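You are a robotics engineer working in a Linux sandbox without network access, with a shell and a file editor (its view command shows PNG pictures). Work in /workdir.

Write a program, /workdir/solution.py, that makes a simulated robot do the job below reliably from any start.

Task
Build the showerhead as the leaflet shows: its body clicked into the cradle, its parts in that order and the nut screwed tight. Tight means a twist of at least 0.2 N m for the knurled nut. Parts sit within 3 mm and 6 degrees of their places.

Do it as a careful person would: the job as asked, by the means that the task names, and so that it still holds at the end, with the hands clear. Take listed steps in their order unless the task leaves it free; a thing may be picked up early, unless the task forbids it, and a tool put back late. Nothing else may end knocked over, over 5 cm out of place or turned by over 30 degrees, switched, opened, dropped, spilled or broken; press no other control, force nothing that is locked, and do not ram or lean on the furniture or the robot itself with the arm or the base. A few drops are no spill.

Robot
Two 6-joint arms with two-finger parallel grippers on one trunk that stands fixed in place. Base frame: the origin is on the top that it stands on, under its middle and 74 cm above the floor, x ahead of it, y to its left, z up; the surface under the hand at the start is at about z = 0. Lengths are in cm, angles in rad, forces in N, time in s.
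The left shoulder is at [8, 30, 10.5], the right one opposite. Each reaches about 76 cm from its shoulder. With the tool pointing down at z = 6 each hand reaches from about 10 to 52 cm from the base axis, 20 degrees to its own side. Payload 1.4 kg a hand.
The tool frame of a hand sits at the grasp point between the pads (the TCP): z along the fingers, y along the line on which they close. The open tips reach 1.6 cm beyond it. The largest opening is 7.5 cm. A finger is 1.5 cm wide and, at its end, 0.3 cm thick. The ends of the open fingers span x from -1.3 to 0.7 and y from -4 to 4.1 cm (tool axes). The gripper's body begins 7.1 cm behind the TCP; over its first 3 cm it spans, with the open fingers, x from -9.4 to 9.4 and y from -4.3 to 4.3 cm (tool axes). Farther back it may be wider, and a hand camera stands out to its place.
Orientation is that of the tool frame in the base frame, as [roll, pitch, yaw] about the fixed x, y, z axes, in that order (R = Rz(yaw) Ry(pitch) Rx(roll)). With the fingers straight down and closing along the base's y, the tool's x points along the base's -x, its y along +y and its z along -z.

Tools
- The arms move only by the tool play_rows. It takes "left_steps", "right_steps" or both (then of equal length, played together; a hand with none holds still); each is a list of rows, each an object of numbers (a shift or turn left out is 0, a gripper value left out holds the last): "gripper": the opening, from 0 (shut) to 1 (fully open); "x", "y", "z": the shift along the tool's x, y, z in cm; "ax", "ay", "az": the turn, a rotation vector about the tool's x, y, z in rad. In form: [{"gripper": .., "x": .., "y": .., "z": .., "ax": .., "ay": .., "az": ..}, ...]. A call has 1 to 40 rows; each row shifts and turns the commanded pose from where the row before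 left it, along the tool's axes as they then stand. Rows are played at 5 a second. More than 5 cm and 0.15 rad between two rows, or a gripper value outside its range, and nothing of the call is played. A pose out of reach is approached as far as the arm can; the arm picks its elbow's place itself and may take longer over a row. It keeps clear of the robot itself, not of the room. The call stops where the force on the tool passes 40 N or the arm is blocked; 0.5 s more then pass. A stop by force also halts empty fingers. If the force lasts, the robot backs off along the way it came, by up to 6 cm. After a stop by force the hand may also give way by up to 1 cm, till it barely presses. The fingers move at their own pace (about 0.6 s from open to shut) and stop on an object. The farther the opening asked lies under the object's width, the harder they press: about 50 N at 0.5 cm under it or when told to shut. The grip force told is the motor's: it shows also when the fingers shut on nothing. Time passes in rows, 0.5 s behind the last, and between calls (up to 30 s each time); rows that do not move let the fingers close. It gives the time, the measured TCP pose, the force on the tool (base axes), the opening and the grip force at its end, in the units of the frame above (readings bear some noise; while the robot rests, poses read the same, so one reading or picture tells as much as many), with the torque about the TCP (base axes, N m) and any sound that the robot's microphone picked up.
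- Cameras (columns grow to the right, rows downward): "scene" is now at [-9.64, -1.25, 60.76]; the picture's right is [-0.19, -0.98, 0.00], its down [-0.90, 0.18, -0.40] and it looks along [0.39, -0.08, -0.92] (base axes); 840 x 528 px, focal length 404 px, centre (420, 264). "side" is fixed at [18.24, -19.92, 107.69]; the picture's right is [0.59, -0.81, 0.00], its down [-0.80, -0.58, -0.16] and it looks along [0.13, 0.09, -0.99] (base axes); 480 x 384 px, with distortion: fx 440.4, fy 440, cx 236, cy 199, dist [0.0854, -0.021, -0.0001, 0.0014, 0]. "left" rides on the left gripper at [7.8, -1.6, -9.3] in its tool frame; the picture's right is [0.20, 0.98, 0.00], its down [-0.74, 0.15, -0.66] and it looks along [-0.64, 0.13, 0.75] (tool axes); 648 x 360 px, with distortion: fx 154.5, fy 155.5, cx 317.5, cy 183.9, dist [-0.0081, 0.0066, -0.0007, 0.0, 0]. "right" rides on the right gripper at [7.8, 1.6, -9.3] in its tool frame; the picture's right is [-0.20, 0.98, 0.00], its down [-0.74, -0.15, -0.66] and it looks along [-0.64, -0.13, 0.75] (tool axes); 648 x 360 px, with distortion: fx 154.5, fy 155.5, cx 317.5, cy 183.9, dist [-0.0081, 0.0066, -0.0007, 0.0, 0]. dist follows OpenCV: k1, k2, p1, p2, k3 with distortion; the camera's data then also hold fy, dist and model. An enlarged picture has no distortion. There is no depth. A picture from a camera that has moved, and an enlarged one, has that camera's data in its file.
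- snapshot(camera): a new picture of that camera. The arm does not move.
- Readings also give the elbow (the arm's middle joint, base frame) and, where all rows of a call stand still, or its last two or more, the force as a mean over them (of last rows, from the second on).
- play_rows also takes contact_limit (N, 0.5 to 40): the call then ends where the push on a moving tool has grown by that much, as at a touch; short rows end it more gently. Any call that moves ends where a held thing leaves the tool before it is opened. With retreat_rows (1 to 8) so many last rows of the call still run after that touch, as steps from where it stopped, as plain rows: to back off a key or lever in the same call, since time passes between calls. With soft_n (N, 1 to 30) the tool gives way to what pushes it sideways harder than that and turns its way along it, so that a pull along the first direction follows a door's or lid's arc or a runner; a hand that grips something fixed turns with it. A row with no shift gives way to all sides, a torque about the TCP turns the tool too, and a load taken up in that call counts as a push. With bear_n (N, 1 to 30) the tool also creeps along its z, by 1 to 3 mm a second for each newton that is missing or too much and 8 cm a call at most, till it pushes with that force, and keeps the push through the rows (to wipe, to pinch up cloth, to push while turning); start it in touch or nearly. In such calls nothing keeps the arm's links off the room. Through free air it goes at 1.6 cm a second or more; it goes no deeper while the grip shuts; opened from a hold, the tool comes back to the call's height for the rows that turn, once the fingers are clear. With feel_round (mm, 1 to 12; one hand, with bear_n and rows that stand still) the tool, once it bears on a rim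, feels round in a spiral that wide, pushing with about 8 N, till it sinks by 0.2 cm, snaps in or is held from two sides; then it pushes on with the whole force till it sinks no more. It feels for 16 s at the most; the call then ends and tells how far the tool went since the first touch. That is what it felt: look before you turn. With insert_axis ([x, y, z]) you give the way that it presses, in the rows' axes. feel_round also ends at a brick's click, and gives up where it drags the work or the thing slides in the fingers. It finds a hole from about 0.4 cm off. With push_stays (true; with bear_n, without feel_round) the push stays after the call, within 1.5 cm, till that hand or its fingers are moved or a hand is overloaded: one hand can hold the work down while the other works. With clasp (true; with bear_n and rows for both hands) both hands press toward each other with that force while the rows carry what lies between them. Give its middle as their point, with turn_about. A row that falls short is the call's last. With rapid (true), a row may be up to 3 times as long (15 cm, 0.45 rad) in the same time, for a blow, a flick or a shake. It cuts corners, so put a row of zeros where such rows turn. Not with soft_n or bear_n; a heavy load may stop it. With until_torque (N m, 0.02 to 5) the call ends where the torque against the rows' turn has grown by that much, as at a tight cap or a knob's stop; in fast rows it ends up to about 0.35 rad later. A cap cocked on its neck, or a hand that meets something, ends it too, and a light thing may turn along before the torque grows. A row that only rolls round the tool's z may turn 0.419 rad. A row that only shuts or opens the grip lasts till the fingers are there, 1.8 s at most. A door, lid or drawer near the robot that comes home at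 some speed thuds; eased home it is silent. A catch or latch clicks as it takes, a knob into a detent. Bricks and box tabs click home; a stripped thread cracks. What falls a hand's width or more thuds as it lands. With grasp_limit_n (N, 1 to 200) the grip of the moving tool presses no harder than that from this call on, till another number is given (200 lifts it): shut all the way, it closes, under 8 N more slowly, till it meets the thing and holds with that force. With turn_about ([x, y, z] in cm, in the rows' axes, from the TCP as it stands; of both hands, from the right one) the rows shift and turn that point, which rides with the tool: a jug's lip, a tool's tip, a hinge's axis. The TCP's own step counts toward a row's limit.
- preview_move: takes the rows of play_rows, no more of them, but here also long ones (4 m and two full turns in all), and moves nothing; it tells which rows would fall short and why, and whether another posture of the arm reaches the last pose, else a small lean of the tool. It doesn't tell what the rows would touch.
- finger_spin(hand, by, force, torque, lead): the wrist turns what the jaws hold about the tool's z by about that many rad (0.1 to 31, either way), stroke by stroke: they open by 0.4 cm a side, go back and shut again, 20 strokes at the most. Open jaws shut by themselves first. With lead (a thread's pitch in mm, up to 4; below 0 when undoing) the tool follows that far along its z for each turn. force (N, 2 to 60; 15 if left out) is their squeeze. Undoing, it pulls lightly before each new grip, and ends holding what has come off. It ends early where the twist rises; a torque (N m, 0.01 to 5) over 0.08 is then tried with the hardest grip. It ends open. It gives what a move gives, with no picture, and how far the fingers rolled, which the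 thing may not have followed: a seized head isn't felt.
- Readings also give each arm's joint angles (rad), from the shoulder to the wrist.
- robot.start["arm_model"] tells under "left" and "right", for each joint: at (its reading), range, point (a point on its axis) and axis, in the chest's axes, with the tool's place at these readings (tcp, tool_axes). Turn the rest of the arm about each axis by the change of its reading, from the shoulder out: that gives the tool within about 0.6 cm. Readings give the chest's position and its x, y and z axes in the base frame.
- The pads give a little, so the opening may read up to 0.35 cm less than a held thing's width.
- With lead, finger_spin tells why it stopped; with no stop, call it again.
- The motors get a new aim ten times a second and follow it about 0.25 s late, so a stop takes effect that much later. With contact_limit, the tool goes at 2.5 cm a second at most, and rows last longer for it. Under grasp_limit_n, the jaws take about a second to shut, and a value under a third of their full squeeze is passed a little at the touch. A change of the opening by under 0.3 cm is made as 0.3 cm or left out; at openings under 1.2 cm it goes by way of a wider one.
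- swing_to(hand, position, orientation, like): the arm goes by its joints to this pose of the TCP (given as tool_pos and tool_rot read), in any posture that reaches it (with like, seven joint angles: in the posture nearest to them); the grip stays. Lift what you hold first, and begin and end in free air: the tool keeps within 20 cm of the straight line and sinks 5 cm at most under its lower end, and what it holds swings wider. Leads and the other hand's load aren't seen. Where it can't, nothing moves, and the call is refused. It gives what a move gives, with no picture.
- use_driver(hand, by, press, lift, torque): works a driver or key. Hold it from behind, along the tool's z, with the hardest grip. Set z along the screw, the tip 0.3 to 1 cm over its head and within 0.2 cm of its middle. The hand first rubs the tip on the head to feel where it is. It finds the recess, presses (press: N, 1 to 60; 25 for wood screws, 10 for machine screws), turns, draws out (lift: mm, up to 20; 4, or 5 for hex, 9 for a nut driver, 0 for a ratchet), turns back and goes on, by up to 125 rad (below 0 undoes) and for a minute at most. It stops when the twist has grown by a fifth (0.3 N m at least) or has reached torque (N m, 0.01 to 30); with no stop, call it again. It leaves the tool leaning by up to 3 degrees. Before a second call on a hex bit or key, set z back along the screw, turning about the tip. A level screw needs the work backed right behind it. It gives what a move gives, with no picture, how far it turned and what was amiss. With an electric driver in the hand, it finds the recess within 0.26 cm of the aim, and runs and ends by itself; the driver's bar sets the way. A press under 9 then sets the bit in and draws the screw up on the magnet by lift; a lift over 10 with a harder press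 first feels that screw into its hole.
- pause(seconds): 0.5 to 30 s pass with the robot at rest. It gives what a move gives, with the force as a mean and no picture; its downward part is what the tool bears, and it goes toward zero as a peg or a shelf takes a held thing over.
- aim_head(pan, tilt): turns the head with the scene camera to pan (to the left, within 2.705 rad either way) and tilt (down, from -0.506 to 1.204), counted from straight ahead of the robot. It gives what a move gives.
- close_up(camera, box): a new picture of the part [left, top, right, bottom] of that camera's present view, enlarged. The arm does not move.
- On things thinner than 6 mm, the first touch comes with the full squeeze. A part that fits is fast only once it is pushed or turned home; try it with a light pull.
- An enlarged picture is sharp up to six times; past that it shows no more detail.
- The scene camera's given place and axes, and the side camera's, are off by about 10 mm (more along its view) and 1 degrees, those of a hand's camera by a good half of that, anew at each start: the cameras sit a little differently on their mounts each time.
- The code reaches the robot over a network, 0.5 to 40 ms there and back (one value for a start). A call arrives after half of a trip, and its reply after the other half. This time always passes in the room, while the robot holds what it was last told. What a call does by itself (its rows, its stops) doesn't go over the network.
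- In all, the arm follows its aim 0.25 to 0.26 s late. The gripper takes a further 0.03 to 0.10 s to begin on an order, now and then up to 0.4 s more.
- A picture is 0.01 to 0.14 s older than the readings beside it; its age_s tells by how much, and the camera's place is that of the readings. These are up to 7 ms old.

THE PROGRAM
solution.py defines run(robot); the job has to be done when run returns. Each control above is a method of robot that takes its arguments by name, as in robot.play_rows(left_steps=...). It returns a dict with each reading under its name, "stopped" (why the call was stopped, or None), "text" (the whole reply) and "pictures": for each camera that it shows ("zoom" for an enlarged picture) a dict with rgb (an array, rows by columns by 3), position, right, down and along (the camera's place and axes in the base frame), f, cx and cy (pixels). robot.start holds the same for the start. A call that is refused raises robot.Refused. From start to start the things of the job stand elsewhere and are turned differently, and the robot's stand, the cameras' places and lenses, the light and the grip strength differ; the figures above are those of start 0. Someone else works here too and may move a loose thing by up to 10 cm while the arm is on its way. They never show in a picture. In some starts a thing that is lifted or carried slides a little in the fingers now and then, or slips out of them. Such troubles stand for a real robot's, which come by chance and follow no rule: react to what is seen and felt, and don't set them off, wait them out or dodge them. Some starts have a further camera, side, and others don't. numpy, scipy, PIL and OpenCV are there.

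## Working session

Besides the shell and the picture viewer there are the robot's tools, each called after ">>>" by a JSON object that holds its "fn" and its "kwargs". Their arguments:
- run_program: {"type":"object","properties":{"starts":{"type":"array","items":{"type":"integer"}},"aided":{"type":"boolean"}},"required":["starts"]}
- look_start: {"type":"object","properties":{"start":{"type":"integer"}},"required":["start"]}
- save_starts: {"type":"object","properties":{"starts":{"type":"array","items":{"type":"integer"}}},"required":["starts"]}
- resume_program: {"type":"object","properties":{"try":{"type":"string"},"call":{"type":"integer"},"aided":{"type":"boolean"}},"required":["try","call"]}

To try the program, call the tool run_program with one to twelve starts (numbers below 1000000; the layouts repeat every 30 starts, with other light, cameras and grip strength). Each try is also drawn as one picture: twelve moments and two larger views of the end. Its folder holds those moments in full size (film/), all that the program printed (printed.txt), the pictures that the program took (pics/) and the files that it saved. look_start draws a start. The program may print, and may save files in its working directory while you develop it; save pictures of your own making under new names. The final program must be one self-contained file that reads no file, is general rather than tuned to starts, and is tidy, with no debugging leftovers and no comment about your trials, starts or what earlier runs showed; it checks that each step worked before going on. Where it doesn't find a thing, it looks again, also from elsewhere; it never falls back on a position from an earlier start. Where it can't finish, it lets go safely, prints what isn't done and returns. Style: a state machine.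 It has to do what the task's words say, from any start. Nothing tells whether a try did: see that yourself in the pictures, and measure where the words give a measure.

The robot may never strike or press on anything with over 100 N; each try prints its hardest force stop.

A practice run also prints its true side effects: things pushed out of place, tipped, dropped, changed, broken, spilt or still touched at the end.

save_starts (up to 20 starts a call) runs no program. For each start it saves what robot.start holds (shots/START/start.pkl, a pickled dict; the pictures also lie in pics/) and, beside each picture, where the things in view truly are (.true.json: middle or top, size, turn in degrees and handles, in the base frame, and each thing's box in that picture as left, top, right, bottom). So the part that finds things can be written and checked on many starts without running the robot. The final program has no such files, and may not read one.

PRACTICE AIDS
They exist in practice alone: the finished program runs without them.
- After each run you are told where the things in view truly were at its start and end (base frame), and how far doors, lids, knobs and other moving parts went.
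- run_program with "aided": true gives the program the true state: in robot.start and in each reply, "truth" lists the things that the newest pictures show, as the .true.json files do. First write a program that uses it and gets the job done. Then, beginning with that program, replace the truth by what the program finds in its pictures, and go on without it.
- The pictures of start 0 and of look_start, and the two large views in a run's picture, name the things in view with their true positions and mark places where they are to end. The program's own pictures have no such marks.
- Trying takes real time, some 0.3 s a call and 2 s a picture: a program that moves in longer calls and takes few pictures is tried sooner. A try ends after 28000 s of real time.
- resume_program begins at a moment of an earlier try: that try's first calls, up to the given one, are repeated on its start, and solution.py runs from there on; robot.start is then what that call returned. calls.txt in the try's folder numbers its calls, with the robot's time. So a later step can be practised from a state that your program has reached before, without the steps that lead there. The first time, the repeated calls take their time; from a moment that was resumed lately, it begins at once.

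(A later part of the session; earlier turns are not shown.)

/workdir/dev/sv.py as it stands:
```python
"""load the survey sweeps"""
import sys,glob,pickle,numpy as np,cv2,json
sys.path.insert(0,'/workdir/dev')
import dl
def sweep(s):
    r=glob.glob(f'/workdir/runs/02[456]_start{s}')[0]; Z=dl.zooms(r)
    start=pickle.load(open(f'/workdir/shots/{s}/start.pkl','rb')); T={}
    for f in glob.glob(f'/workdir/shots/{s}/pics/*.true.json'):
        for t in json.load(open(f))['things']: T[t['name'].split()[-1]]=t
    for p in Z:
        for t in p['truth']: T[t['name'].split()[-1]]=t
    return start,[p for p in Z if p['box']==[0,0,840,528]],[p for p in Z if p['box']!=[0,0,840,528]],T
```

```bash
cd /workdir; cat src/70_survey.py src/75_holds.py
```

```text
# ---------------------------------------------------------- finding things

def cloud(T, points):
    """Points in frame T as spheres without size."""
    return np.c_[apply(T, points), np.zeros(len(points))]


def mesh_contrast(view, T):
    """High for the strainer's mesh, low for the filter's smooth face."""
    return view.roughness(apply(T, np.array([ring(radius, 0.8, 300) for radius in (1.3, 1.6, 1.9)])))


class Survey:
    """Finds the cradle, the leaflet, the wall and the loose parts."""

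    PATCH = 16.0
    MESH = 0.02

    def __init__(self, rig, room):
        self.rig, self.room, self.head = rig, room, Head(rig)
        self.cells = self.unseen = np.zeros((0, 3))

    def panorama(self):
        return [self.head.turn(pan, 1.1) for pan in (0, -1.2, 1.2)]

    def best_in(self, views, thing, reach, yaws):
        score, T = max((view.spot(thing, (30, 0), reach, yaws, count=1)[0] for view in views), key=lambda m: m[0])
        if score < 0.4:
            raise Setback(f"the {thing.name} is not in sight")
        return T

    def find_cradle(self):
        cradle = self.head.calibrate(self.best_in(self.panorama(), CRADLE, 40, np.arange(24) * PI / 24))
        self.head.face(apply(cradle, (CRADLE.MIDDLE, 0, 0)))
        view = self.head.look(apply(cradle, corners(CRADLE.LO - 2, CRADLE.HI + 4)))

        def pegs(T):
            spots = [np.c_[annulus(0, 1.1) + (CRADLE.PEG, y), np.full(len(annulus(0, 1.1)), 2.6)]
                     for y in (-CRADLE.PEG, CRADLE.PEG)]
            grey = view.sample(view.rgb, view.project(apply(T, np.array(spots)))).mean(-1)
            return (grey.std(1) / grey.mean(1)).min()

        self.room.places[CRADLE] = max(cradle, cradle @ flat(2 * CRADLE.MIDDLE, 0, PI), key=pegs)

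    def find_leaflet(self):
        """Finds the leaflet's stand, and the wall where the bench ends behind it."""
        views, cradle = self.panorama(), self.room.places[CRADLE]
        stand = self.best_in(views, LEAFLET, 55, np.arange(72) * PI / 36)
        self.head.face(stand[:3, 3])
        view = self.head.look(apply(stand, corners((-25, -14, 0), (25, 0, 13))))
        stand = self.room.places[LEAFLET] = view.fit(LEAFLET, stand, [1.5, 1.5, 0, 0, 0, 0.08], 2.0).pose
        behind = cradle if apply(inv(cradle), stand[:3, 3])[1] > 0 else cradle @ flat(0, 0, PI)
        back = apply(inv(behind) @ stand, [(-21, LEAFLET.BACK, 0), (21, LEAFLET.BACK, 0)])[:, 1].max()
        strips = np.stack(np.meshgrid(np.arange(-60, 60.0), back + np.arange(0, 10, 0.5), [0]), -1)[:, :, 0]
        bench = np.max([view.tinted(apply(behind, strips), "bench") for view in views], 0).mean(1)
        wall = back + 0.5 * (bench > 0.5 * bench[0]).sum()
        self.room.walls = [solid(behind, [(0, -1, 0)], [(0, wall, 0)])]
        cells = np.insert(patch(-25, 90, -75, 75, 4.0), 2, 0, 1)
        within = cdist(cells, [arm.origin for arm in self.rig.arms]).min(1) < 80
        self.cells = cells[within & (self.room.walls[0].distance(cells) > 0)
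                           & (solids_of(LEAFLET, stand)[0].distance(cells) > 0)]
        green = self.cells[np.max([view.tinted(self.cells[:, None] + ring(1.0), "bench").min(1) for view in views], 0) > 0.5]
        inside = Delaunay(green[:, :2]).find_simplex(self.cells[:, None, :2] + ring(4.0)[:, :2]) >= 0
        self.cells, self.room.bench = self.cells[inside.any(1)], self.cells[inside.all(1)]

    def mask(self, view, sought):
        """Leaves out the fixtures and the known parts other than the one that is sought."""
        view.hide(cloud(self.room.places[LEAFLET], [LEAFLET.face(x, z) for x in (-21, 21) for z in (0, 26.5)]))
        for arm in self.rig.arms:
            view.hide(cloud(shift(*arm.origin[:2]), corners(*BASE_PLATE)), 0.3)
            view.hide(np.array([[*arm.origin[:2], z, 4.0] for z in (3, 11)]))
        for part in set(STEPS) & set(self.room.places) - {sought}:
            for balls in balls_of(part):
                view.hide(placed(self.room.places[part], balls))
        return view

    def examine(self, camera, part, guess):
        """A close look at what may be a part: how sure it is, and the part's pose."""
        view = self.mask(camera.look_round(guess, part.radius + 2.5, part.height), part)
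        score, T = view.spot(part, guess[:2, 3], 1.5, z=guess[2, 3], count=1)[0]
        fit = view.fit(part, T, [0.5, 0.5, 0.15, 0.005, 0.005, 0], 0.7)
        T = flat(*fit.pose[:2, 3], heading(guess), fit.pose[2, 3])
        if part in (STRAINER, FILTER) and (mesh_contrast(view, T) > self.MESH) != (part is STRAINER):
            score = 0.0
        return np.sqrt(score) * fit.share, T

    def aim_handle(self, camera, T, span):
        """The body's pose with its handle's direction found within span of the guess."""
        view = camera.look(apply(T, np.r_[ring(BODY.radius), ring(21.0, 2.0, 60)[abs(wrap(np.arange(60) * PI / 30)) < span + 0.2]]))
        turn, score = view.handle_yaw(T, np.arange(-span, span, 0.01))
        return score, T @ flat(0, 0, turn)

    def scan(self, camera, parts, centre, reach):
        """Looks for parts near a place, notes those it finds and gives the view."""
        view = camera.look_round(shift(*centre[:2]), 1.4 * reach + 5, 5.0)
        for part in parts:
            for score, guess in self.mask(view, part).spot(part, centre, reach):
                if score > 0.2:
                    sureness, T = self.examine(camera, part, guess)
                    if sureness > 0.55 and part is BODY:
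                        sureness, T = self.aim_handle(camera, T, PI)
                        sureness += 0.2
                    if sureness > 0.55:
                        self.room.places[part] = T
                        break
        return view

    def missing(self, parts):
        return [part for part in parts if part not in self.room.places]

    def sweep(self, parts):
        """Scans patch after patch of the bench that has not been seen yet."""
        left = self.unseen
        while len(left) and self.missing(parts):
            near = abs(left[:, None, :2] - left[None, :, :2]).max(-1) <= self.PATCH
            best = (near.sum(1) / (30 + norm(left - self.room.places[CRADLE][:3, 3]))).argmax()
            self.head.face(left[best])
            view = self.scan(self.head, self.missing(parts), left[best], self.PATCH + 2)
            around = view.project(self.unseen[:, None] + ring(4.0, count=6))
            seen = ((view.sample(view.open, around) > 0.5).all(1)
                    & (abs(self.unseen - left[best]).max(1) <= self.PATCH))
            self.unseen, left = self.unseen[~seen], left[~near[best]]

    def search(self, parts):
        """Finds parts anywhere, with the arms moved aside this way and that."""
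        self.unseen = self.cells
        for attempt in range(4):
            if not self.missing(parts) or not len(self.unseen):
                break
            if attempt:
                for arm in self.rig.arms:
                    self.stand_aside(arm, self.unseen)
            self.sweep(parts)

    def relocate(self, camera, part, last):
        """Whether a part shows at or near its last place."""
        self.room.places.pop(part, None)
        self.scan(camera, [part], last[:3, 3], 12.0)
        return part in self.room.places

    def locate(self, part):
        """Whether the head finds a loose part, near its last place or anywhere. A place
        that is hidden from the head is left to the hand camera."""
        last = self.room.places.get(part)
        if last is not None:
            view = self.mask(self.head.face(last[:3, 3]), part)
            hidden = view.sample(view.open, view.project(last[:3, 3] + ring(part.radius + 1))).min() < 0.5
            if not self.relocate(self.head, part, last) and hidden:
                self.room.places[part] = last
        self.search([part])
        return part in self.room.places

    def stand_aside(self, arm, points):
        """Parks an arm where it hides and overhangs as few of these points as it can."""
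        postures = np.array([(swivel, lift, elbow, min(-0.2, -0.3 - lift - elbow), 0, 0)
                             for swivel in np.linspace(-2.4, 2.4, 25)
                             for lift in (-0.7, -0.35, 0, 0.3) for elbow in (-0.5, -0.15, 0.2, 0.5)])
        gaps = self.room.clearance(arm, postures, arm.FULL_OPENING, self.room.obstacles(arm), clutter=BODY.TIP)
        compact = norm((arm.forward(postures)[:, :3, 3] - arm.origin)[:, :2]) < 38
        postures = postures[compact & (arm.room(postures) > 0.1) & (gaps > self.room.MARGIN + 0.5)]
        balls = np.concatenate(link_balls(*arm.chain(postures)[:4]) + [
            placed(arm.forward(postures), np.r_[GRIPPER, [(0, 0, -2, 4)]])], 1)
        eye = self.head.pose[:3, 3]
        growth = eye[2] / np.maximum(eye[2] - balls[..., 2:3], 5)
        shadows = (balls - np.r_[eye, 0]) * growth + np.r_[eye, 0]
        costs = np.array([(cdist(shadow[:, :2], points[:, :2]) < shadow[:, 3:] + 3).any(0).mean()
                          + 0.5 * (cdist(above[:, :2], points[:, :2]) < above[:, 3:] + 8).any(0).mean()
                          for shadow, above in zip(shadows, balls)])
        costs += 0.0003 * norm((postures - arm.angles) * self.room.LEVERS)
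        for posture in postures[costs.argsort()[:3]]:
            try:
                return arm.travel(self.room.route(arm, posture, arm.opening))
            except Setback:
                continue

    def park(self, arm):
        """Takes an arm away from the work."""
        cradle = self.room.places[CRADLE][:3, 3]
        work = self.cells[(norm(self.cells - cradle) < 30) | (abs(self.cells[:, 1]) < 20) & (self.cells[:, 0] < 35)]
        loose = [T[:3, 3] + ring(5.0) for thing, T in self.room.places.items() if thing in STEPS]
        self.stand_aside(arm, np.concatenate([work] + loose))


# -------------------------------------------------------- ways to take hold

TILTS = (0.0, 0.15, -0.15, 0.3, -0.3, 0.45, -0.45, 0.6, 0.75)  # about the line on which the fingers close
TURNS = np.arange(32) * PI / 16
PAD = np.array([0.15, 0.0, 1.05])  # where the pads bear, in the tool frame
SPINDLE_TIP = BODY.seat + BODY.TIP
PRESS_OPENING, HOOK_OPENING = 1.3, 4.4
LINE_OF_SIGHT = np.linspace(0.2, 0.8, 8)[:, None] * (7.8, -1.6, -9.3)  # from the fingers to the hand camera


def grip_of(part, tilt, turn=0.0):
    """The tool's pose in the frame of a part that it holds."""
    height = part.pad + 0.55 * (np.cos(tilt) + abs(np.sin(tilt)) - 1)
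    return pose(rz(turn) @ ry(-tilt) @ DOWN, height * UP) @ pose(p=-PAD)


def fingertips(tilt):
    """The tool's pose when the ends of its fingers press on the origin."""
    return pose(ry(-tilt) @ DOWN) @ shift(-0.2 - 0.45 * np.sign(tilt), 0, -1.6)


def open_for(part):
    return min(part.width + 2.0, Arm.FULL_OPENING)


def lift_of(part):
    """How far over its place on the bench a part is approached and left."""
    return 5.5 if part is BODY else 4.0


def stations_at_work(part):
    """Poses that a part passes on its way in, in the frame of its place over the cradle."""
    if part is BODY:
        return [shift(z=z) for z in (5.5, 3.0, BODY.seat)]
    if part is NUT:
        return [flat(0, 0, turn, z) for turn in (0, -1.2) for z in (SPINDLE_TIP + 1.8, SPINDLE_TIP - 0.3)]
    return [shift(z=z) for z in (SPINDLE_TIP + 1.8, 7.0, max(part.seat + 0.15, 5.0))]


@dataclass
class Hold:
    """An arm, its grip on a part, and the part's frame at the place where it is taken or put."""
    cost: float
    arm: Arm
    grip: np.ndarray
    place: np.ndarray

    def tool(self, z=0.0):
        return shift(z=z) @ self.place @ self.grip


class Holds:
    """Weighs the arms, tilts and turns with which a part can be handled."""

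    def __init__(self, room):
        self.room = room
        self.arms = []
        self.mishaps = []  # (arm, tool pose) where something went wrong

    def costs(self, arm, tools, opening, ignore=()):
        """What it costs to pass through each set of tool poses (last axis); inf if it cannot be done."""
        angles = arm.true_inverse(tools)
        spare = arm.room(angles).min(-1)
        gaps, possible = np.full(spare.shape, -1.0), spare > 0.07
        solids = self.room.obstacles(arm, ignore, parked=True)
        if possible.any():
            gaps[possible] = self.room.clearance(
                arm, angles[possible].reshape(-1, 6), opening, solids).reshape(-1, tools.shape[-3]).min(1)
        wrist = np.nan_to_num(angles[..., 0, 4:]) ** 2 @ (1.0, 0.15)
        tilt = np.arccos(np.clip(-tools[..., 0, 2, 2], -1, 1))
        sight = distance_to(solids, apply(tools[..., 0, :, :], LINE_OF_SIGHT * (1, arm.side, 1))).min(-1)
        base = gap_to([Balls(arm.base_ball)], placed(tools[..., 0, :, :], HAND_CAMERA * (1, arm.side, 1, 1)))
        costs = (0.15 / np.clip(spare, 0.07, 0.5) + 0.6 / np.clip(gaps + 0.2, 0.2, 2) + wrist + 3 * tilt ** 2
                 + 1.5 * ramp(sight, 1.5, 0.5) + 2 * ramp(base, 4.0, 0.5))
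        for T in (T for other, T in self.mishaps if other is arm):
            costs += 1.5 * ((norm(tools[..., :3, 3] - T[:3, 3]) < 1.5)
                            & (abs(tools[..., :3, :3] - T[:3, :3]).max((-1, -2)) < 0.35)).any(-1)
        return np.where(gaps > 0.08, costs, np.inf)

    def table(self, arm, part, grips, place, stations, opening):
        """For each grip its cost at a place, and the part's frame there; round parts may have any turn."""
        frames = place @ pose(rz(np.zeros(1) if part is BODY else TURNS))
        tools = frames[:, None] @ np.array(stations) @ np.array(grips)[:, None, None]
        costs = self.costs(arm, tools, opening, [part])
        return costs.min(1), frames[costs.argmin(1)]

    def on_bench(self, arm, part, grips, place):
        return self.table(arm, part, grips, place, [shift(z=z) for z in (0, 1.5, lift_of(part))], open_for(part))

    def at_work(self, arm, part, grips):
        return self.table(arm, part, grips, self.room.places[CRADLE], stations_at_work(part), part.width + 0.5)

    def grips(self, part):
        """All grips on a part and what speaks against each: a handle droops least along the
        line on which the fingers close, and is hidden under the hand."""
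        if part is BODY:
            grips = np.array([grip_of(part, tilt, turn) for tilt in TILTS for turn in TURNS])
            return grips, grips[:, 0, 0] ** 2 * np.where(grips[:, 0, 0] > 0, 0.6, 1.5)
        return np.array([grip_of(part, tilt) for tilt in TILTS]), 0.0

    def direct(self, part, place):
        """The best hold that serves both at the part's place and at the cradle."""
        (grips, drawbacks), holds = self.grips(part), []
        for arm in self.arms:
            costs, frames = self.on_bench(arm, part, grips, place)
            costs = costs + drawbacks + self.at_work(arm, part, grips)[0]
            holds.append(Hold(costs.min(), arm, grips[costs.argmin()], frames[costs.argmin()]))
        return min(holds, key=lambda hold: hold.cost)

    def free_spots(self, part):
        """Poses on the bench round the cradle where a part can be put down for a moment."""
        cradle = self.room.places[CRADLE]
        solids = self.room.obstacles(None, [part], parked=True) + [Balls(MAST_FOOT)]
        spots = np.array([flat(*apply(cradle, (x, y, 0))[:2], heading(cradle) + turn)
                          for x, y in patch(-22, 35, -19, 19, 4.75)
                          for turn in (TURNS[::4] if part is BODY else [0])])
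        balls = placed(spots, np.concatenate(balls_of(part)))
        return spots[(gap_to(solids, balls) > 3.0) & self.room.on_bench(balls[..., :3]).all(1)]

    def via(self, part, place, takers):
        """The best first hold and spot from which the part can then go in directly.
        takers are (arm, grips, their costs, the part's frames) where it is now."""
        best = Hold(np.inf, None, None, None), None
        spots = self.free_spots(part)
        detours = (norm(spots[:, :3, 3] - place[:3, 3]) + norm(spots[:, :3, 3] - self.room.places[CRADLE][:3, 3])) / 40
        tried = 0
        for index in detours.argsort():
            options = [(costs + self.on_bench(arm, part, grips, spots[index])[0], arm, grips, frames)
                       for arm, grips, costs, frames in takers if len(grips)]
            for costs, arm, grips, frames in options:
                if costs.min() + detours[index] < best[0].cost:
                    tried += 1
                    cost = costs.min() + detours[index] + self.direct(part, spots[index]).cost
                    if cost < best[0].cost:
                        best = Hold(cost, arm, grips[costs.argmin()], frames[costs.argmin()]), spots[index]
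            if tried > 25 and best[1] is not None:
                break
        return best

    def choose(self, part, place):
        """The hold to take a part with, and the spot to put it on first, if any."""
        direct = self.direct(part, place)
        if direct.cost < 9:
            return direct, None
        (grips, drawbacks), takers = self.grips(part), []
        for arm in self.arms:
            costs, frames = self.on_bench(arm, part, grips, place)
            good = np.isfinite(costs)
            takers.append((arm, grips[good], (costs + drawbacks)[good], frames[good]))
        hold, spot = self.via(part, place, takers)
        return (hold, spot) if hold.cost - 6 < direct.cost else (direct, None)

    def hook(self, place):
        """The best way to hook one finger into the body's cup, and the shift that draws it nearer."""
        best = Hold(np.inf, None, None, None), None
        fixed = solids_of(CRADLE, self.room.places[CRADLE]) + solids_of(LEAFLET, self.room.places[LEAFLET])
        for arm, tilt, side, veer, length in itertools.product(
                self.arms, (0.6, 0.75, 0.87, 1.0), (-1, 1), np.linspace(-0.6, 0.6, 5), (17, 23)):
            frame = flat(*place[:2, 3], np.arctan2(*(place[:3, 3] - arm.origin)[1::-1]))
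            grip = (pose(ry(-tilt) @ rz(side * PI / 2) @ DOWN, (-3.0, 0, BODY.RIM - 0.85))
                    @ shift(-0.2, side * HOOK_OPENING / 2, -1.6))
            pull = frame[:3, :3] @ rz(veer) @ (-length, 0, 0)
            frames = pose(p=np.array([3 * UP, 0 * UP, pull / 2, pull])) @ frame
            gap = gap_to(fixed, placed(frames, balls_of(BODY)[0])).min()
            cost = (self.costs(arm, (frames @ grip)[None], HOOK_OPENING, STEPS)[0] + abs(veer) + 3 * ramp(gap, 4, 0)
                    + 2 * ramp(norm((frames[-1, :3, 3] - arm.origin)[:2]), 56, 64))
            if cost < best[0].cost:
                best = Hold(cost, arm, grip, frame), pull
        return best

    def presser(self, part, present):
        """The best way to put the fingertips on a part on the spindle; rather with the present arm."""
        grips, top, holds = np.array([fingertips(tilt) for tilt in TILTS]), part.seat + part.height, []
        for arm in self.arms:
            costs, frames = self.table(arm, part, grips, self.room.places[CRADLE],
                                       [shift(z=z) for z in (SPINDLE_TIP + 1.8, 6.5, top)], PRESS_OPENING)
            holds.append(Hold(costs.min() + 2 * (arm is not present), arm, grips[costs.argmin()], frames[costs.argmin()]))
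        return min(holds, key=lambda hold: hold.cost)

    def screwer(self):
        """The best hold for the nut, framed at the start of a stroke, and the stroke's length."""
        frames, best = self.room.places[CRADLE] @ pose(rz(TURNS)), (Hold(np.inf, None, None, None), 0)
        stations = np.array([shift(z=z) for z in (NUT.seat, SPINDLE_TIP + 1.0)])
        for arm, tilt in itertools.product(self.arms, TILTS):
            grip = grip_of(NUT, tilt)
            costs = self.costs(arm, frames[:, None] @ stations @ grip, open_for(NUT), [NUT])
            for steps in range(3, 16):
                worst = np.max([np.roll(costs, back) for back in range(steps + 1)], 0) + 40 / steps + 8 * abs(tilt)
                if worst.min() < best[0].cost:
                    best = Hold(worst.min(), arm, grip, frames[worst.argmin()]), TURNS[steps]
        return best
```

```bash
cd /workdir; cat src/80_job.py
```

```text
# ----------------------------------------------------------------- the job

class State(Enum):
    SURVEY = auto()  # find the cradle, the leaflet's stand and the wall
    CALIBRATE = auto()  # learn each arm's errors from views of the cradle
    LOCATE = auto()  # find the next part
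    CHOOSE = auto()  # choose an arm and a grip for it
    FETCH = auto()  # draw the body nearer if it lies out of reach
    PICK = auto()
    SET_DOWN = auto()  # put it on the bench, to take it anew
    SEAT = auto()  # click the body into the cradle
    THREAD = auto()  # put a part on the spindle
    PRESS = auto()  # press it home and feel its height
    SCREW = auto()
    RECOVER = auto()
    FINISH = auto()
    DONE = auto()


class Job:
    """The state machine. Each state's method does its step, checks it and names the next state."""

    ROUNDS = 8  # times that a state may be entered for one part
    LOW_CLUTTER = 1.7
    NUT_START, NUT_LEAD, TIGHT = 8.0, 0.0175, 0.44  # cm, cm to the radian, N m with the wrist's friction

    def __init__(self, robot):
        self.rig = Rig(robot)
        self.room = Room(self.rig.arms)
        self.survey, self.holds = Survey(self.rig, self.room), Holds(self.room)
        self.cameras = {}
        self.todo = list(STEPS)
        self.hold = self.spot = None
        self.held = self.threaded = False
        self.turned = 0.0
        self.visits = Counter()

    def run(self):
        state = State.SURVEY
        while state is not State.DONE:
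            self.visits[self.part, state] += 1
            if self.visits[self.part, state] > self.ROUNDS:
                state = State.FINISH
            try:
                state = getattr(self, "on_" + state.name.lower())()
            except Setback as setback:
                print(f"{self.part.name}, {state.name.lower()}: {setback}")
                state = State.RECOVER

    @property
    def part(self):
        return self.todo[0] if self.todo else NUT

    @property
    def arm(self):
        return self.hold.arm

    @property
    def camera(self):
        return self.cameras[self.arm]

    @property
    def cradle(self):
        return self.room.places[CRADLE]

    # Helpers

    def take_up(self, hold, doing):
        """Goes on with this hold; the arm that worked before makes way."""
        if not np.isfinite(hold.cost):
            raise Setback(f"no arm can {doing}")
        if self.hold and self.arm is not hold.arm:
            self.survey.park(self.arm)
        self.hold = hold

    def go(self, tool):
        load = [placed(inv(self.hold.grip), balls) for balls in balls_of(self.part)] if self.held else []
        self.arm.travel(self.room.route(self.arm, self.arm.true_inverse(tool), self.arm.opening, load))

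    def part_pose(self):
        """Where the held part is, or the point that the fingers are meant for."""
        return self.arm.pose @ inv(self.hold.grip)

    def height(self):
        return apply(inv(self.hold.place), self.part_pose()[:3, 3])[2]

    def fingers_full(self):
        return -0.6 < self.arm.opening - self.part.width < 0.3

    def regard_grip(self):
        """Measures how the part sits in the fingers; tells whether it could be seen."""
        part = self.part
        if not self.fingers_full():
            raise Setback("the fingers do not hold it")
        view = self.camera.look_round(self.part_pose(), part.radius + 1.5, part.height)
        pads = self.arm.pose @ pose(p=PAD)
        fit = view.fit(part, self.part_pose(), (0.08, 0.08, 0.05, 0.01, 0.03, 0), 0.3, pads)
        for swing in (0, 0.25, -0.25):
            slid = view.fit(part, pads @ pose(ry(swing)) @ inv(pads) @ self.part_pose(),
                            (0.4, 0.1, 0.3, 0.02, 0.12, 0), 0.7, pads)
            if slid.share > fit.share + 0.12:
                fit = slid
        if fit.share > 0.4:
            self.hold.grip = inv(fit.pose) @ self.arm.pose
        return fit.share > 0.4

    def true_up(self):
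        """Shifts the hold's place to where the hand camera has the cradle from here."""
        hidden = [(BODY, self.room.places.get(BODY)), (self.part, self.part_pose() if self.held else None)]
        seen = self.camera.cradle_here(
            self.cradle, [placed(T, balls) for part, T in hidden if T is not None for balls in balls_of(part)])
        self.hold.place = seen @ flat(0, 0, heading(inv(seen) @ self.hold.place))

    def line_up(self, above, height):
        """Carries the held part over the cradle and centres it at a height."""
        costs, frames = self.holds.at_work(self.arm, self.part, [self.hold.grip])
        if not np.isfinite(costs[0]):
            return False
        self.hold.place = frames[0]
        self.go(self.hold.tool(above))
        self.regard_grip()
        self.true_up()
        self.arm.line(self.hold.tool(height + 0.4), 0.4)
        for tolerance in (0.1, 0.05):
            self.arm.settle(self.hold.tool(height), tolerance)
            self.regard_grip()
            self.true_up()
        self.arm.settle(self.hold.tool(height), 0.06)
        return True

    def push_down(self, most, home):
        """Pushes harder for as long as nothing gives, till home() tells that the part is there."""
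        force = 4
        for _ in range(16):
            before = self.height()
            self.arm.bear(self.hold.tool(), force)
            force += 4 * (before - self.height() < 0.2)
            if home() or force > most:
                break

    def let_go(self, gap, rise_to):
        self.arm.relax()
        self.arm.grip(self.part.width + gap)
        self.held = False
        self.arm.line(shift(z=rise_to - self.height()) @ self.arm.pose, 0.6)

    def next_part(self):
        self.todo.pop(0)
        self.threaded = False
        return State.LOCATE if self.todo else State.FINISH

    # States

    def on_survey(self):
        for arm in self.rig.arms:
            arm.sync()
        self.survey.find_cradle()
        self.survey.find_leaflet()
        return State.CALIBRATE

    def on_calibrate(self):
        for arm in self.rig.arms:
            self.cameras.setdefault(arm, HandCamera(self.rig, arm))
            self.survey.park(arm)
        self.survey.search(self.todo)
        for arm in self.rig.arms:
            self.survey.park(arm)
        for arm, camera in self.cameras.items():
            lookouts = camera.lookouts(self.cradle)
            lookouts = lookouts[self.room.clearance(arm, lookouts, arm.FULL_OPENING, self.room.obstacles(arm),
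                                                    clutter=BODY.TIP) > self.room.MARGIN]
            for _ in range(min(14, len(lookouts))):
                if len(camera.sightings) >= 9:
                    break
                best = camera.most_telling(lookouts)
                arm.travel(self.room.route(arm, lookouts[best], arm.opening))
                self.rig.call("pause", seconds=0.5)
                view, fit = camera.sight_cradle(self.cradle, 5.0 if len(camera.sightings) < 3 else 2.0)
                if fit.share > 0.55:
                    camera.learn(view, fit, self.cradle)
                lookouts = np.delete(lookouts, best, 0)
            self.survey.park(arm)
        self.holds.arms = [arm for arm, camera in self.cameras.items() if len(camera.sightings) >= 5]
        if not self.holds.arms:
            raise Setback("no hand camera sees the cradle well")
        return State.LOCATE

    def on_locate(self):
        self.room.clutter = BODY.TIP if self.part is BODY else self.LOW_CLUTTER
        if not self.survey.locate(self.part):
            raise Setback("it is not in sight")
        return State.CHOOSE

    def on_choose(self):
        hold, self.spot = self.holds.choose(self.part, self.room.places[self.part])
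        if self.part is BODY and not np.isfinite(hold.cost):
            return State.FETCH
        self.take_up(hold, "take it")
        return State.PICK

    def on_fetch(self):
        place = self.room.places[BODY]
        hold, pull = self.holds.hook(place)
        self.take_up(hold, "reach it")
        arm = self.arm
        arm.grip(HOOK_OPENING)
        self.go(hold.tool(3.0))
        sureness, seen = self.survey.examine(self.camera, BODY, place)
        if sureness > 0.5:
            hold.place[:3, 3] = seen[:3, 3]
        arm.settle(hold.tool(2.0), 0.2, 4)
        arm.line(hold.tool(), 0.4)
        arm.line(shift(*pull) @ hold.tool(), 0.5)
        arm.line(shift(*pull) @ hold.tool(4.0), 0.6)
        self.room.places[BODY] = shift(*pull) @ place
        self.survey.park(arm)
        del self.room.places[BODY]
        return State.LOCATE

    def on_pick(self):
        part, hold, arm = self.part, self.hold, self.arm
        expected = self.room.places[part]
        arm.grip(open_for(part))
        self.go(hold.tool(lift_of(part)))
        sureness, seen = self.survey.examine(self.camera, part, expected)
        if sureness < 0.5:
            if not self.survey.relocate(self.camera, part, expected):
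                raise Setback("the hand camera does not find it")
            return State.CHOOSE
        if part is BODY:
            sureness, aimed = self.survey.aim_handle(self.camera, seen, 0.5)
            seen = aimed if sureness > 0.75 else seen
        hold.place = seen if part is BODY else pose(hold.place[:3, :3], seen[:3, 3])
        arm.line(hold.tool(1.5))
        arm.settle(hold.tool(1.2), 0.15)
        sureness, seen = self.survey.examine(self.camera, part, hold.place)
        if sureness > 0.5:
            hold.place = seen
        arm.line(hold.tool(), 0.4)
        arm.settle(hold.tool(), 0.08, 4)
        self.room.places[part] = hold.place
        arm.grip(part.width - 0.25 if part is SEAL else 0, part.squeeze)
        off_centre = apply(inv(arm.pose), hold.place[:3, 3])[1]
        hold.grip = inv(hold.place) @ arm.pose @ shift(y=off_centre)
        self.regard_grip()
        self.held = True
        arm.line(hold.tool(lift_of(part)), 0.6)
        self.regard_grip()
        del self.room.places[part]
        self.room.clutter = self.LOW_CLUTTER
        return State.SET_DOWN if self.spot is not None else State.SEAT if part is BODY else State.THREAD

    def on_set_down(self):
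        part, hold = self.part, self.hold
        if self.spot is None:
            takers = [(self.arm, hold.grip[None], np.zeros(1), hold.place[None])]
            self.spot = self.holds.via(part, self.part_pose(), takers)[1]
            if self.spot is None:
                raise Setback("there is no place to put it down")
        hold.place = self.holds.on_bench(self.arm, part, [hold.grip], self.spot)[1][0]
        self.spot = None
        self.go(hold.tool(lift_of(part)))
        self.arm.line(hold.tool(-0.15), 0.5)
        self.room.places[part] = hold.place
        self.let_go(1.4, lift_of(part))
        return State.LOCATE

    def on_seat(self):
        if not self.line_up(5.5, 4.6):
            return State.SET_DOWN
        heard = len(self.rig.sounds)
        self.arm.line(self.hold.tool(BODY.seat + 0.1), 0.3)
        self.push_down(BODY.push, lambda: len(self.rig.sounds) > heard)
        if len(self.rig.sounds) == heard or self.height() > BODY.seat + 0.3:
            raise Setback("it did not click into the cradle")
        self.let_go(2.0, 6.0)
        self.room.places[BODY] = seated = self.cradle @ shift(z=BODY.seat)
        fit = self.camera.look_round(seated, BODY.radius + 1.5, BODY.height).fit(
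            BODY, seated, (0.5, 0.5, 0.5, 0.05, 0.05, 0), 0.6)
        if fit.share < 0.3 or norm(fit.pose[:3, 3] - seated[:3, 3]) > 0.5:
            raise Setback("it does not sit in the cradle")
        return self.next_part()

    def on_thread(self):
        part, hold, arm = self.part, self.hold, self.arm
        if not self.line_up(SPINDLE_TIP + 1.8, SPINDLE_TIP + 0.3):
            return State.SET_DOWN
        if part is NUT:
            arm.line(hold.tool(self.NUT_START - 0.15), 0.2)
            hold.place = hold.place @ flat(0, 0, -1.2)
            arm.line(hold.tool(self.NUT_START - 0.25))
            self.turned = 1.2
        else:
            arm.line(hold.tool(SPINDLE_TIP - 1.0), 0.25)
            self.regard_grip()
            if self.height() > SPINDLE_TIP - 0.4:
                raise Setback("it did not go onto the spindle")
            heights = np.arange(7.0, part.seat + 0.1, -0.1)
            gaps = self.room.clearance(arm, arm.true_inverse(np.array([hold.tool(z) for z in heights])),
                                       part.width + 0.6, self.room.obstacles(arm))
            arm.line(hold.tool(heights[max(np.cumprod(gaps > 0.12).sum() - 1, 0)]), 0.4)
        self.threaded = True
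        self.let_go(0.6 if part.radius > 2 else 1.2, SPINDLE_TIP + 1.5)
        return State.SCREW if part is NUT else State.PRESS

    def reach_over(self, hold, doing, opening, height):
        """Brings an empty hand over the spindle."""
        self.take_up(hold, doing)
        self.arm.grip(opening)
        self.go(hold.tool(height))
        self.true_up()

    def on_press(self):
        part, top = self.part, self.part.seat + self.part.height
        self.reach_over(self.holds.presser(part, self.arm), "press it", PRESS_OPENING, SPINDLE_TIP + 1.5)
        hold, arm = self.hold, self.arm
        arm.settle(hold.tool(SPINDLE_TIP + 0.5), 0.1)
        for z in np.linspace(SPINDLE_TIP, top, 2 + int(SPINDLE_TIP - top))[1:]:
            arm.line(hold.tool(z), 0.4)
            if self.height() > z + 0.45:
                break
        self.push_down(part.push, lambda: self.height() < top + 0.1)
        felt = self.height() - top
        arm.relax()
        arm.line(hold.tool(SPINDLE_TIP + 1.5), 0.6)
        self.threaded = felt > -0.45
        if not self.threaded or felt > 0.3:
            raise Setback(f"its top is {felt:+.1f} cm off its place")
        return self.next_part()

    def on_screw(self):
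        hold, stroke = self.holds.screwer()
        self.reach_over(hold, "turn the nut", NUT.width + 1.2, SPINDLE_TIP + 1.0)
        arm, start = self.arm, hold.place
        while self.turned < 60:
            foot = max(NUT.seat, self.NUT_START - self.NUT_LEAD * self.turned)
            hold.place = start
            arm.line(hold.tool(foot), turn_step=0.13)
            arm.settle(hold.tool(foot), 0.1, 4)
            arm.grip(0, NUT.squeeze)
            self.threaded = self.fingers_full()
            if not self.threaded:
                raise Setback("the nut is not on the spindle")
            angle = twist = 0.0
            while angle < stroke - 0.05 and twist < self.TIGHT:
                step = min(stroke - angle, 1.0 if self.turned < 26 else 0.2 if twist < 0.22 else 0.08)
                angle, self.turned = angle + step, self.turned + step
                hold.place = start @ flat(0, 0, -angle)
                arm.line(hold.tool(foot - 0.05), turn_step=0.12)
                twist = arm.twist
            arm.relax()
            arm.grip(NUT.width + 1.2)
            if twist >= self.TIGHT:
                arm.line(hold.tool(SPINDLE_TIP + 1.5), 0.6)
                return self.next_part()
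        raise Setback("the nut does not come tight")

    def on_recover(self):
        """Frees the hand and finds out from where to go on."""
        if LEAFLET not in self.room.places or not len(self.room.bench):
            return State.SURVEY
        if not self.holds.arms:
            return State.CALIBRATE
        if self.hold:
            arm = self.arm
            self.holds.mishaps.append((arm, arm.pose))
            arm.relax()
            self.held = self.held and self.fingers_full()
            if not self.held:
                arm.grip(arm.opening + 0.6)
            arm.line(shift(z=max(0.0, 10.0 - arm.pose[2, 3])) @ arm.pose, 0.6)
            if self.held:
                self.room.places.pop(self.part, None)
                return State.SET_DOWN if self.visits[self.part, State.RECOVER] % 2 == 0 else (
                    State.SEAT if self.part is BODY else State.THREAD)
            if self.threaded:
                return State.SCREW if self.part is NUT else State.PRESS
            self.survey.park(arm)
        return State.LOCATE

    def on_finish(self):
        for arm in self.rig.arms:
            try:
                self.survey.park(arm)
            except Setback as setback:
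                print(f"the {arm.hand} arm stays where it is: {setback}")
        print("not done: " + ", ".join(part.name for part in self.todo) if self.todo else "the showerhead is built")
        return State.DONE


def run(robot):
    Job(robot).run()
```

```bash
cd /workdir; cat dev/mk.py dev/hooks.py dev/x2.py dev/world.py dev/sy.sh dev/t7.py dev/ed.py
```

```text
"""mk.py [experiment.py]: src + hooks + experiment -> solution.py; without arguments the clean program"""
import sys,glob
src=''.join(open(f).read() for f in sorted(glob.glob('/workdir/src/*.py'))).rstrip()+'\n'
if len(sys.argv)>1: src+=open('/workdir/dev/hooks.py').read()+''.join(open(f).read() for f in sys.argv[1:])
compile(src,'solution.py','exec'); open('/workdir/solution.py','w').write(src); print(len(src.split('\n')),'lines')


# ------------------------------------------------------------- dev hooks
import pickle, time, traceback
np.set_printoptions(precision=2,suppress=True,linewidth=200)
class Rec:
    def __init__(s,robot): s.r=robot; s.log=[('start',{},{k:v for k,v in robot.start.items() if k!='pictures'})]; s.start=robot.start; s.Refused=robot.Refused; s.truth={}; s.npic=0; s.clock=0
    def __getattr__(s,n):
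        def f(**k):
            r=getattr(s.r,n)(**k)
            e={a:b for a,b in r.items() if a!='pictures'}; s.clock=r.get('clock',s.clock)
            for t in r.get('truth') or []: s.truth[t['name'].split()[-1]]=t
            s.log.append((n,k,e)); return r
        return f
    def save(s): pickle.dump(s.log,open('log.pkl','wb')); pickle.dump(VIEWS,open('views.pkl','wb'))
REC=None; VIEWS=[]
def say(*a): print('[%d %.0f]'%(len(REC.log)-1,REC.clock),*a,file=open('say.txt','a'),flush=True)
def true_pose_of(part):
    t=REC.truth.get(part.name)
    if t is None: return None
    c=np.array(t['centre'],float); yaw=np.radians(t.get('yaw',0))
    if part is BODY: c[:2]-=7.6*np.array([np.cos(yaw),np.sin(yaw)])
    return flat(c[0],c[1],yaw,t['foot_top_z'][0])
def versus(part,T):
    P=true_pose_of(part)
    if P is None: return '%s'%T[:3,3]
    return '%s err %s'%(T[:3,3],T[:3,3]-P[:3,3])+(' yaw %.1f'%np.degrees(wrap(heading(T)-heading(P))) if part is BODY else '')+(' tilt %s'%REC.truth[part.name].get('tilt') if REC.truth[part.name].get('tilt') else '')
def spy(cls,name,after):
    old=getattr(cls,name)
    def new(*a,**k):
        r=old(*a,**k); after(r,*a,**k); return r
    setattr(cls,name,new)
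def _look(v,cam,*a,**k):
    VIEWS.append(dict(call=len(REC.log)-1,cam=cam.name,camera=v.camera,gains=cam.gains,open=np.packbits(v.open>.5),shape=v.open.shape,truth=REC.log[-1][2].get('truth'))); v.call=len(REC.log)-1
spy(Camera,'look',_look)
def _examine(r,self,camera,part,guess): say('  examine',camera.name,part.name,'%.2f'%r[0],versus(part,r[1]))
spy(Survey,'examine',_examine)
spy(Survey,'aim_handle',lambda r,self,camera,T,span:say('  handle',camera.name,'%.2f'%r[0],versus(BODY,r[1])))
_mc=mesh_contrast
def mesh_contrast(view,T):
    r=_mc(view,T); P=[norm(T[:2,3]-true_pose_of(p)[:2,3]) if true_pose_of(p) is not None else 99 for p in (STRAINER,FILTER)]
    say('  mesh %.4f'%r,'is',('strainer','filter')[int(np.argmin(P))] if min(P)<2 else '-','scale %.0f'%view.scale(T[:3,3])); return r
spy(Camera,'sight_cradle',lambda r,cam,guess,doubt:say('  sight',cam.name,'%.2f'%r[1].share,(lambda d:(d[:3],np.degrees(d[3:])))(unnudge(inv(guess)@r[1].pose))))
spy(Survey,'stand_aside',lambda r,self,arm,p:say('  aside',arm.hand,arm.angles))
spy(Head,'calibrate',lambda r,self,c:say('head seat',self.seat[:3],np.degrees(self.seat[3:]),'cradle',r[:2,3],'%.1f'%np.degrees(heading(r))))
def run(robot):
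    global REC
    REC=Rec(robot); t=time.time()
    try: go(REC)
    except Exception: say(traceback.format_exc()); print('CRASH')
    finally: REC.save(); say('wall %.0f cpu %.0f'%(time.time()-t,time.process_time()))
JOB=None
def peek():
    """fresh truth from the head, wherever it looks"""
    if 'truth' in REC.start: JOB.rig.call('close_up',camera=JOB.arm.hand,box=[0,0,648,360])
for _n in State:
    if _n is not State.DONE:
        def _w(n):
            old=getattr(Job,n)
            def new(self):
                say('==',n[3:].upper(),self.part.name)
                try: return old(self)
                except Setback as e: say('!! SETBACK',e); raise
            setattr(Job,n,new)
        _w('on_'+_n.name.lower())
_fit=View.fit
def _f(self,thing,guess,spread,reach,frame=None):
    r=_fit(self,thing,guess,spread,reach,frame); VIEWS[-1].setdefault('fits',[]).append((thing.name,guess,r.pose,r.share,spread,reach,frame)); return r
View.fit=_f
def _grip(r,self):
    P=self.part_pose(); g=apply(inv(self.arm.pose),P[:3,3])
    say('  grip',np.array([f[3] for f in VIEWS[-1]['fits']]),'w',self.arm.opening,'in tool',g,'lean %.1f'%np.degrees(lean(P)),versus(self.part,P))
spy(Job,'regard_grip',_grip)
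spy(Job,'true_up',lambda r,self:say('  trueup %.2f'%VIEWS[-1]['fits'][-1][3],apply(inv(self.cradle)@self.hold.place,[0,0,8])-[0,0,8]))
spy(Job,'take_up',lambda r,self,h,d:say('  hold',h.arm.hand,'cost %.1f'%h.cost,'tilt %.2f'%np.arctan2(-h.grip[2,0],-h.grip[2,2]),h.arm.true_inverse(h.tool(5))))
def _settle(r,self,T,tol=.06,tries=9):
    e=self.offset(T)[0]
    if norm(e[:3])>tol or norm(e[3:])>.02: say('  settle left',e[:3],'%.3f'%norm(e[3:]))
spy(Arm,'settle',_settle)
spy(Arm,'bear',lambda r,self,T,F:say('  bear',F,'h %.2f'%JOB.height(),'xy',apply(inv(JOB.hold.place),JOB.part_pose()[:3,3])[:2],'F',self.reply[self.hand+'_force'],JOB.rig.sounds[-1:] if 'heard' in self.reply['text'] else ''))
def _line(r,self,T,step=.8,turn_step=.08,**k):
    if turn_step==.12 and (self.twist>.2 or abs(JOB.turned%3)<.2): say('  turn %.1f'%JOB.turned,'twist',self.twist,'lag %.0f'%((self.aim-self.angles)[5]*1e3),'w',self.opening,'h %.2f'%JOB.height())
spy(Arm,'line',_line)
spy(Room,'route',lambda r,self,arm,*a,**k:len(r)>1 and say('  route',arm.hand,[tuple(arm.forward(x)[:3,3].round().astype(int).tolist()) for x in r]))
def _learn(r,self,view,fit,cradle):
    if len(self.sightings)==9: say('  calib',self.name,np.array([norm(s.misfit(self.pose_at(*s.state,self.arm.errors),cradle)) for s in self.sightings]).round(1),((self.arm.errors-self.arm.PRIOR)/self.arm.SPREAD).round(1))
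spy(HandCamera,'learn',_learn)
_next=Job.next_part
def _np(self):
    peek(); say('  DONE',self.part.name,versus(self.part,self.cradle@shift(z=self.part.seat)))
    st={k:v for k,v in dict(places={k.name:v for k,v in self.room.places.items()},walls=[(w.normals,w.offsets) for w in self.room.walls],bench=self.room.bench,cells=self.survey.cells,seat=self.survey.head.seat,errors=[a.errors for a in self.rig.arms],mounts=[self.cameras[a].mount for a in self.rig.arms],gains=[self.cameras[a].gains for a in self.rig.arms]+[self.survey.head.gains]).items()}
    pickle.dump(st,open('state_%s.pkl'%self.part.name,'wb')); return _next(self)
Job.next_part=_np
def go(robot):
    global JOB
    JOB=Job(robot); JOB.run()
"""offline world of a layout, from the truth and the sweeps"""
from lib import *
LAY=pickle.load(open('/workdir/tmp/lay.pkl','rb'))
class FakeRobot:
    def __init__(s,start): s.start=start
def world(s):
    rig=Rig(FakeRobot(pickle.load(open(f'/workdir/shots/{s}/start.pkl','rb')))); room=Room(rig.arms); L=LAY[s]; T=L['T']
    leaf=true_pose(T['leaflet']); C=L['C']
    if apply(inv(C),leaf[:3,3])[1]<0: C=C@flat(2*CRADLE.MIDDLE,0,PI)
    room.places={CRADLE:C,LEAFLET:leaf}|{p:true_pose(T[p.name]) for p in STEPS}
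    room.walls=[solid(C,[(0,-1,0)],[(0,50,0)])]; room.bench=apply(C,np.insert(patch(-55,70,-36,46,4.),2,0,1))
    holds=Holds(room); holds.arms=rig.arms
    return rig,room,holds
def tilt_of(g): return np.arctan2(-g[2,0],-g[2,2])
#!/bin/bash
# sy.sh run start [grep -v pattern]
f=$(ls -d /workdir/runs/$(printf %03d $1)_start$2)/say.txt
grep -v -E "${3:-^\$}" $f | cut -c1-${W:-170}
from world import *
import time
for s in map(int,sys.argv[1:]) if len(sys.argv)>1 else range(30):
    rig,room,H=world(s); t=time.time(); out=f'{s:2d} '
    for p in STEPS:
        h,spot=H.choose(p,room.places[p])
        out+=f'{p.name[:3]} '+(f'{h.arm.hand[0]}{tilt_of(h.grip)*100:.0f}/{h.cost:.0f}' if np.isfinite(h.cost) else 'XXX')+('*' if spot is not None else '')+' '
        room.places.pop(p)
        if p is BODY: room.places[BODY]=room.places[CRADLE]@shift(z=1.2)
        elif p is STRAINER: q=H.presser(p,h.arm); out+=f'(p{tilt_of(q.grip)*100:.0f}/{q.cost:.0f}) '
    h,span=H.screwer(); print(out,'screw',h.arm.hand[0],'%.2f'%tilt_of(h.grip),'%.1f'%span,'%.0fs'%(time.time()-t),flush=True)
def sub(f,a,b):
    import glob
    f=glob.glob(f'/workdir/src/{f}*.py')[0] if f.isdigit() else f
    s=open(f).read(); assert s.count(a)==1,(f,a,s.count(a)); open(f,'w').write(s.replace(a,b))
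```

```bash
cd /workdir; cat dev/lib.py dev/show.py dev/fits.py; ls shots | tr '\n' ' '; ls runs/029_start3; df -h . | tail -1
```

```text
import glob,sys
sys.path.insert(0,'/workdir/dev')
from sv import *
for f in sorted(glob.glob('/workdir/src/*.py')): exec(compile(open(f).read(),f,'exec'))
np.set_printoptions(precision=2,suppress=True,linewidth=200)
def overlay(v,items,scale=1):
    im=np.clip(v.rgb*(.5+.5*v.open[...,None]),0,255).astype(np.uint8)[:,:,::-1].copy()
    if scale!=1: im=cv2.resize(im,None,fx=scale,fy=scale)
    for th,T in items:
        for P,*_ in th.outline(apply(inv(T),v.camera[:3,3])):
            for a in v.project(apply(T,P)):
                if abs(a).max()<5000: cv2.circle(im,tuple(int(round(x)) for x in ((a+.5)*scale-.5)*8),9,(255,0,255),-1,cv2.LINE_AA,3)
    return im
def sheet(ims,out,cols,w):
    H=max(int(i.shape[0]*w/i.shape[1]) for i in ims); S=np.zeros((H*((len(ims)+cols-1)//cols),w*cols,3),np.uint8)
    for k,i in enumerate(ims):
        i=cv2.resize(i,(w,int(i.shape[0]*w/i.shape[1])),interpolation=cv2.INTER_AREA); S[k//cols*H:k//cols*H+i.shape[0],k%cols*w:k%cols*w+w]=i
    cv2.imwrite(out,S)
import json,os
def rundir(r,s=None): return glob.glob(f'/workdir/runs/{int(r):03d}_start{"*" if s is None else s}')[0]
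_V={}
def views_of(run):
    if run not in _V:
        _V[run]={v['call']:v for v in pickle.load(open(run+'/views.pkl','rb'))}
        calls=[i for i,e in enumerate(pickle.load(open(run+'/log.pkl','rb'))) if e[0]=='close_up']
        files=sorted(glob.glob(run+'/pics/*_zoom.png'),key=lambda f:int(os.path.basename(f).split('_')[0]))
        for c,f in zip(calls[::-1],files[::-1]):
            if c in _V[run]: _V[run][c]['file']=f[:-4]
    return _V[run]
def load_view(run,call):
    m=views_of(run)[call]; f=m['file']; p=json.load(open(f+'.json')); p['rgb']=cv2.imread(f+'.png')[:,:,::-1].copy()
    v=View(p,m['camera'],m['gains']); v.open=np.unpackbits(m['open'])[:np.prod(m['shape'])].reshape(m['shape']).astype(np.float32)
    v.truth={t['name'].split()[-1]:t for t in m['truth'] or []}; v.name=m['cam']; v.call=call; return v
def true_pose(t):
    c=np.array(t['centre'],float); yaw=np.radians(t.get('yaw',0))
    if 'body' in t['name']: c[:2]-=7.6*np.array([np.cos(yaw),np.sin(yaw)])
    return flat(c[0],c[1],yaw,t['foot_top_z'][0])
def label(im,t): cv2.putText(im,str(t),(5,int(im.shape[1]/16)),0,im.shape[1]/500,(0,0,255),2); return im
def dots(im,v,P,c=(0,0,255)):
    for a in v.project(P).reshape(-1,2):
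        if abs(a).max()<5000: cv2.circle(im,tuple(int(round(x*8)) for x in a),12,c,-1,cv2.LINE_AA,3)
    return im
"""show.py cols width run:start:call,call ..."""
from lib import *
ims=[]
for a in sys.argv[3:]:
    r,s,calls=a.split(':')
    for c in calls.split(','): ims.append(label(overlay(load_view(rundir(r,s),int(c)),[]),f'{s}:{c}'))
sheet(ims,'/workdir/tmp/a.png',int(sys.argv[1]),int(sys.argv[2]))
"""fits.py cols width run:start:calls  - views with the last/best fit's outline"""
from lib import *
ims=[]; TH={p.name:p for p in STEPS}|{'cradle':CRADLE}
for a in sys.argv[3:]:
    r,s,calls=a.split(':')
    for c in map(int,calls.split(',')):
        v=load_view(rundir(r,s),c); f=views_of(rundir(r,s))[c].get('fits',[]); f=max(f,key=lambda x:x[3]) if f else None
        ims.append(label(overlay(v,[(TH[f[0]],f[2])] if f else []),f'{s}:{c}'))
sheet(ims,'/workdir/tmp/a.png',int(sys.argv[1]),int(sys.argv[2]))
0 1 10 11 12 13 14 15 16 17 18 19 2 20 21 22 23 24 25 26 27 28 29 3 4 5 6 7 8 9 calls.txt
film
film.png
log.pkl
pics
printed.txt
say.txt
solution.py
state_body.pkl
state_cartridge.pkl
state_filter.pkl
state_plate.pkl
state_rotor.pkl
state_seal.pkl
state_strainer.pkl
views.pkl
/dev/vda        252G  5.9G   76G   8% /
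```

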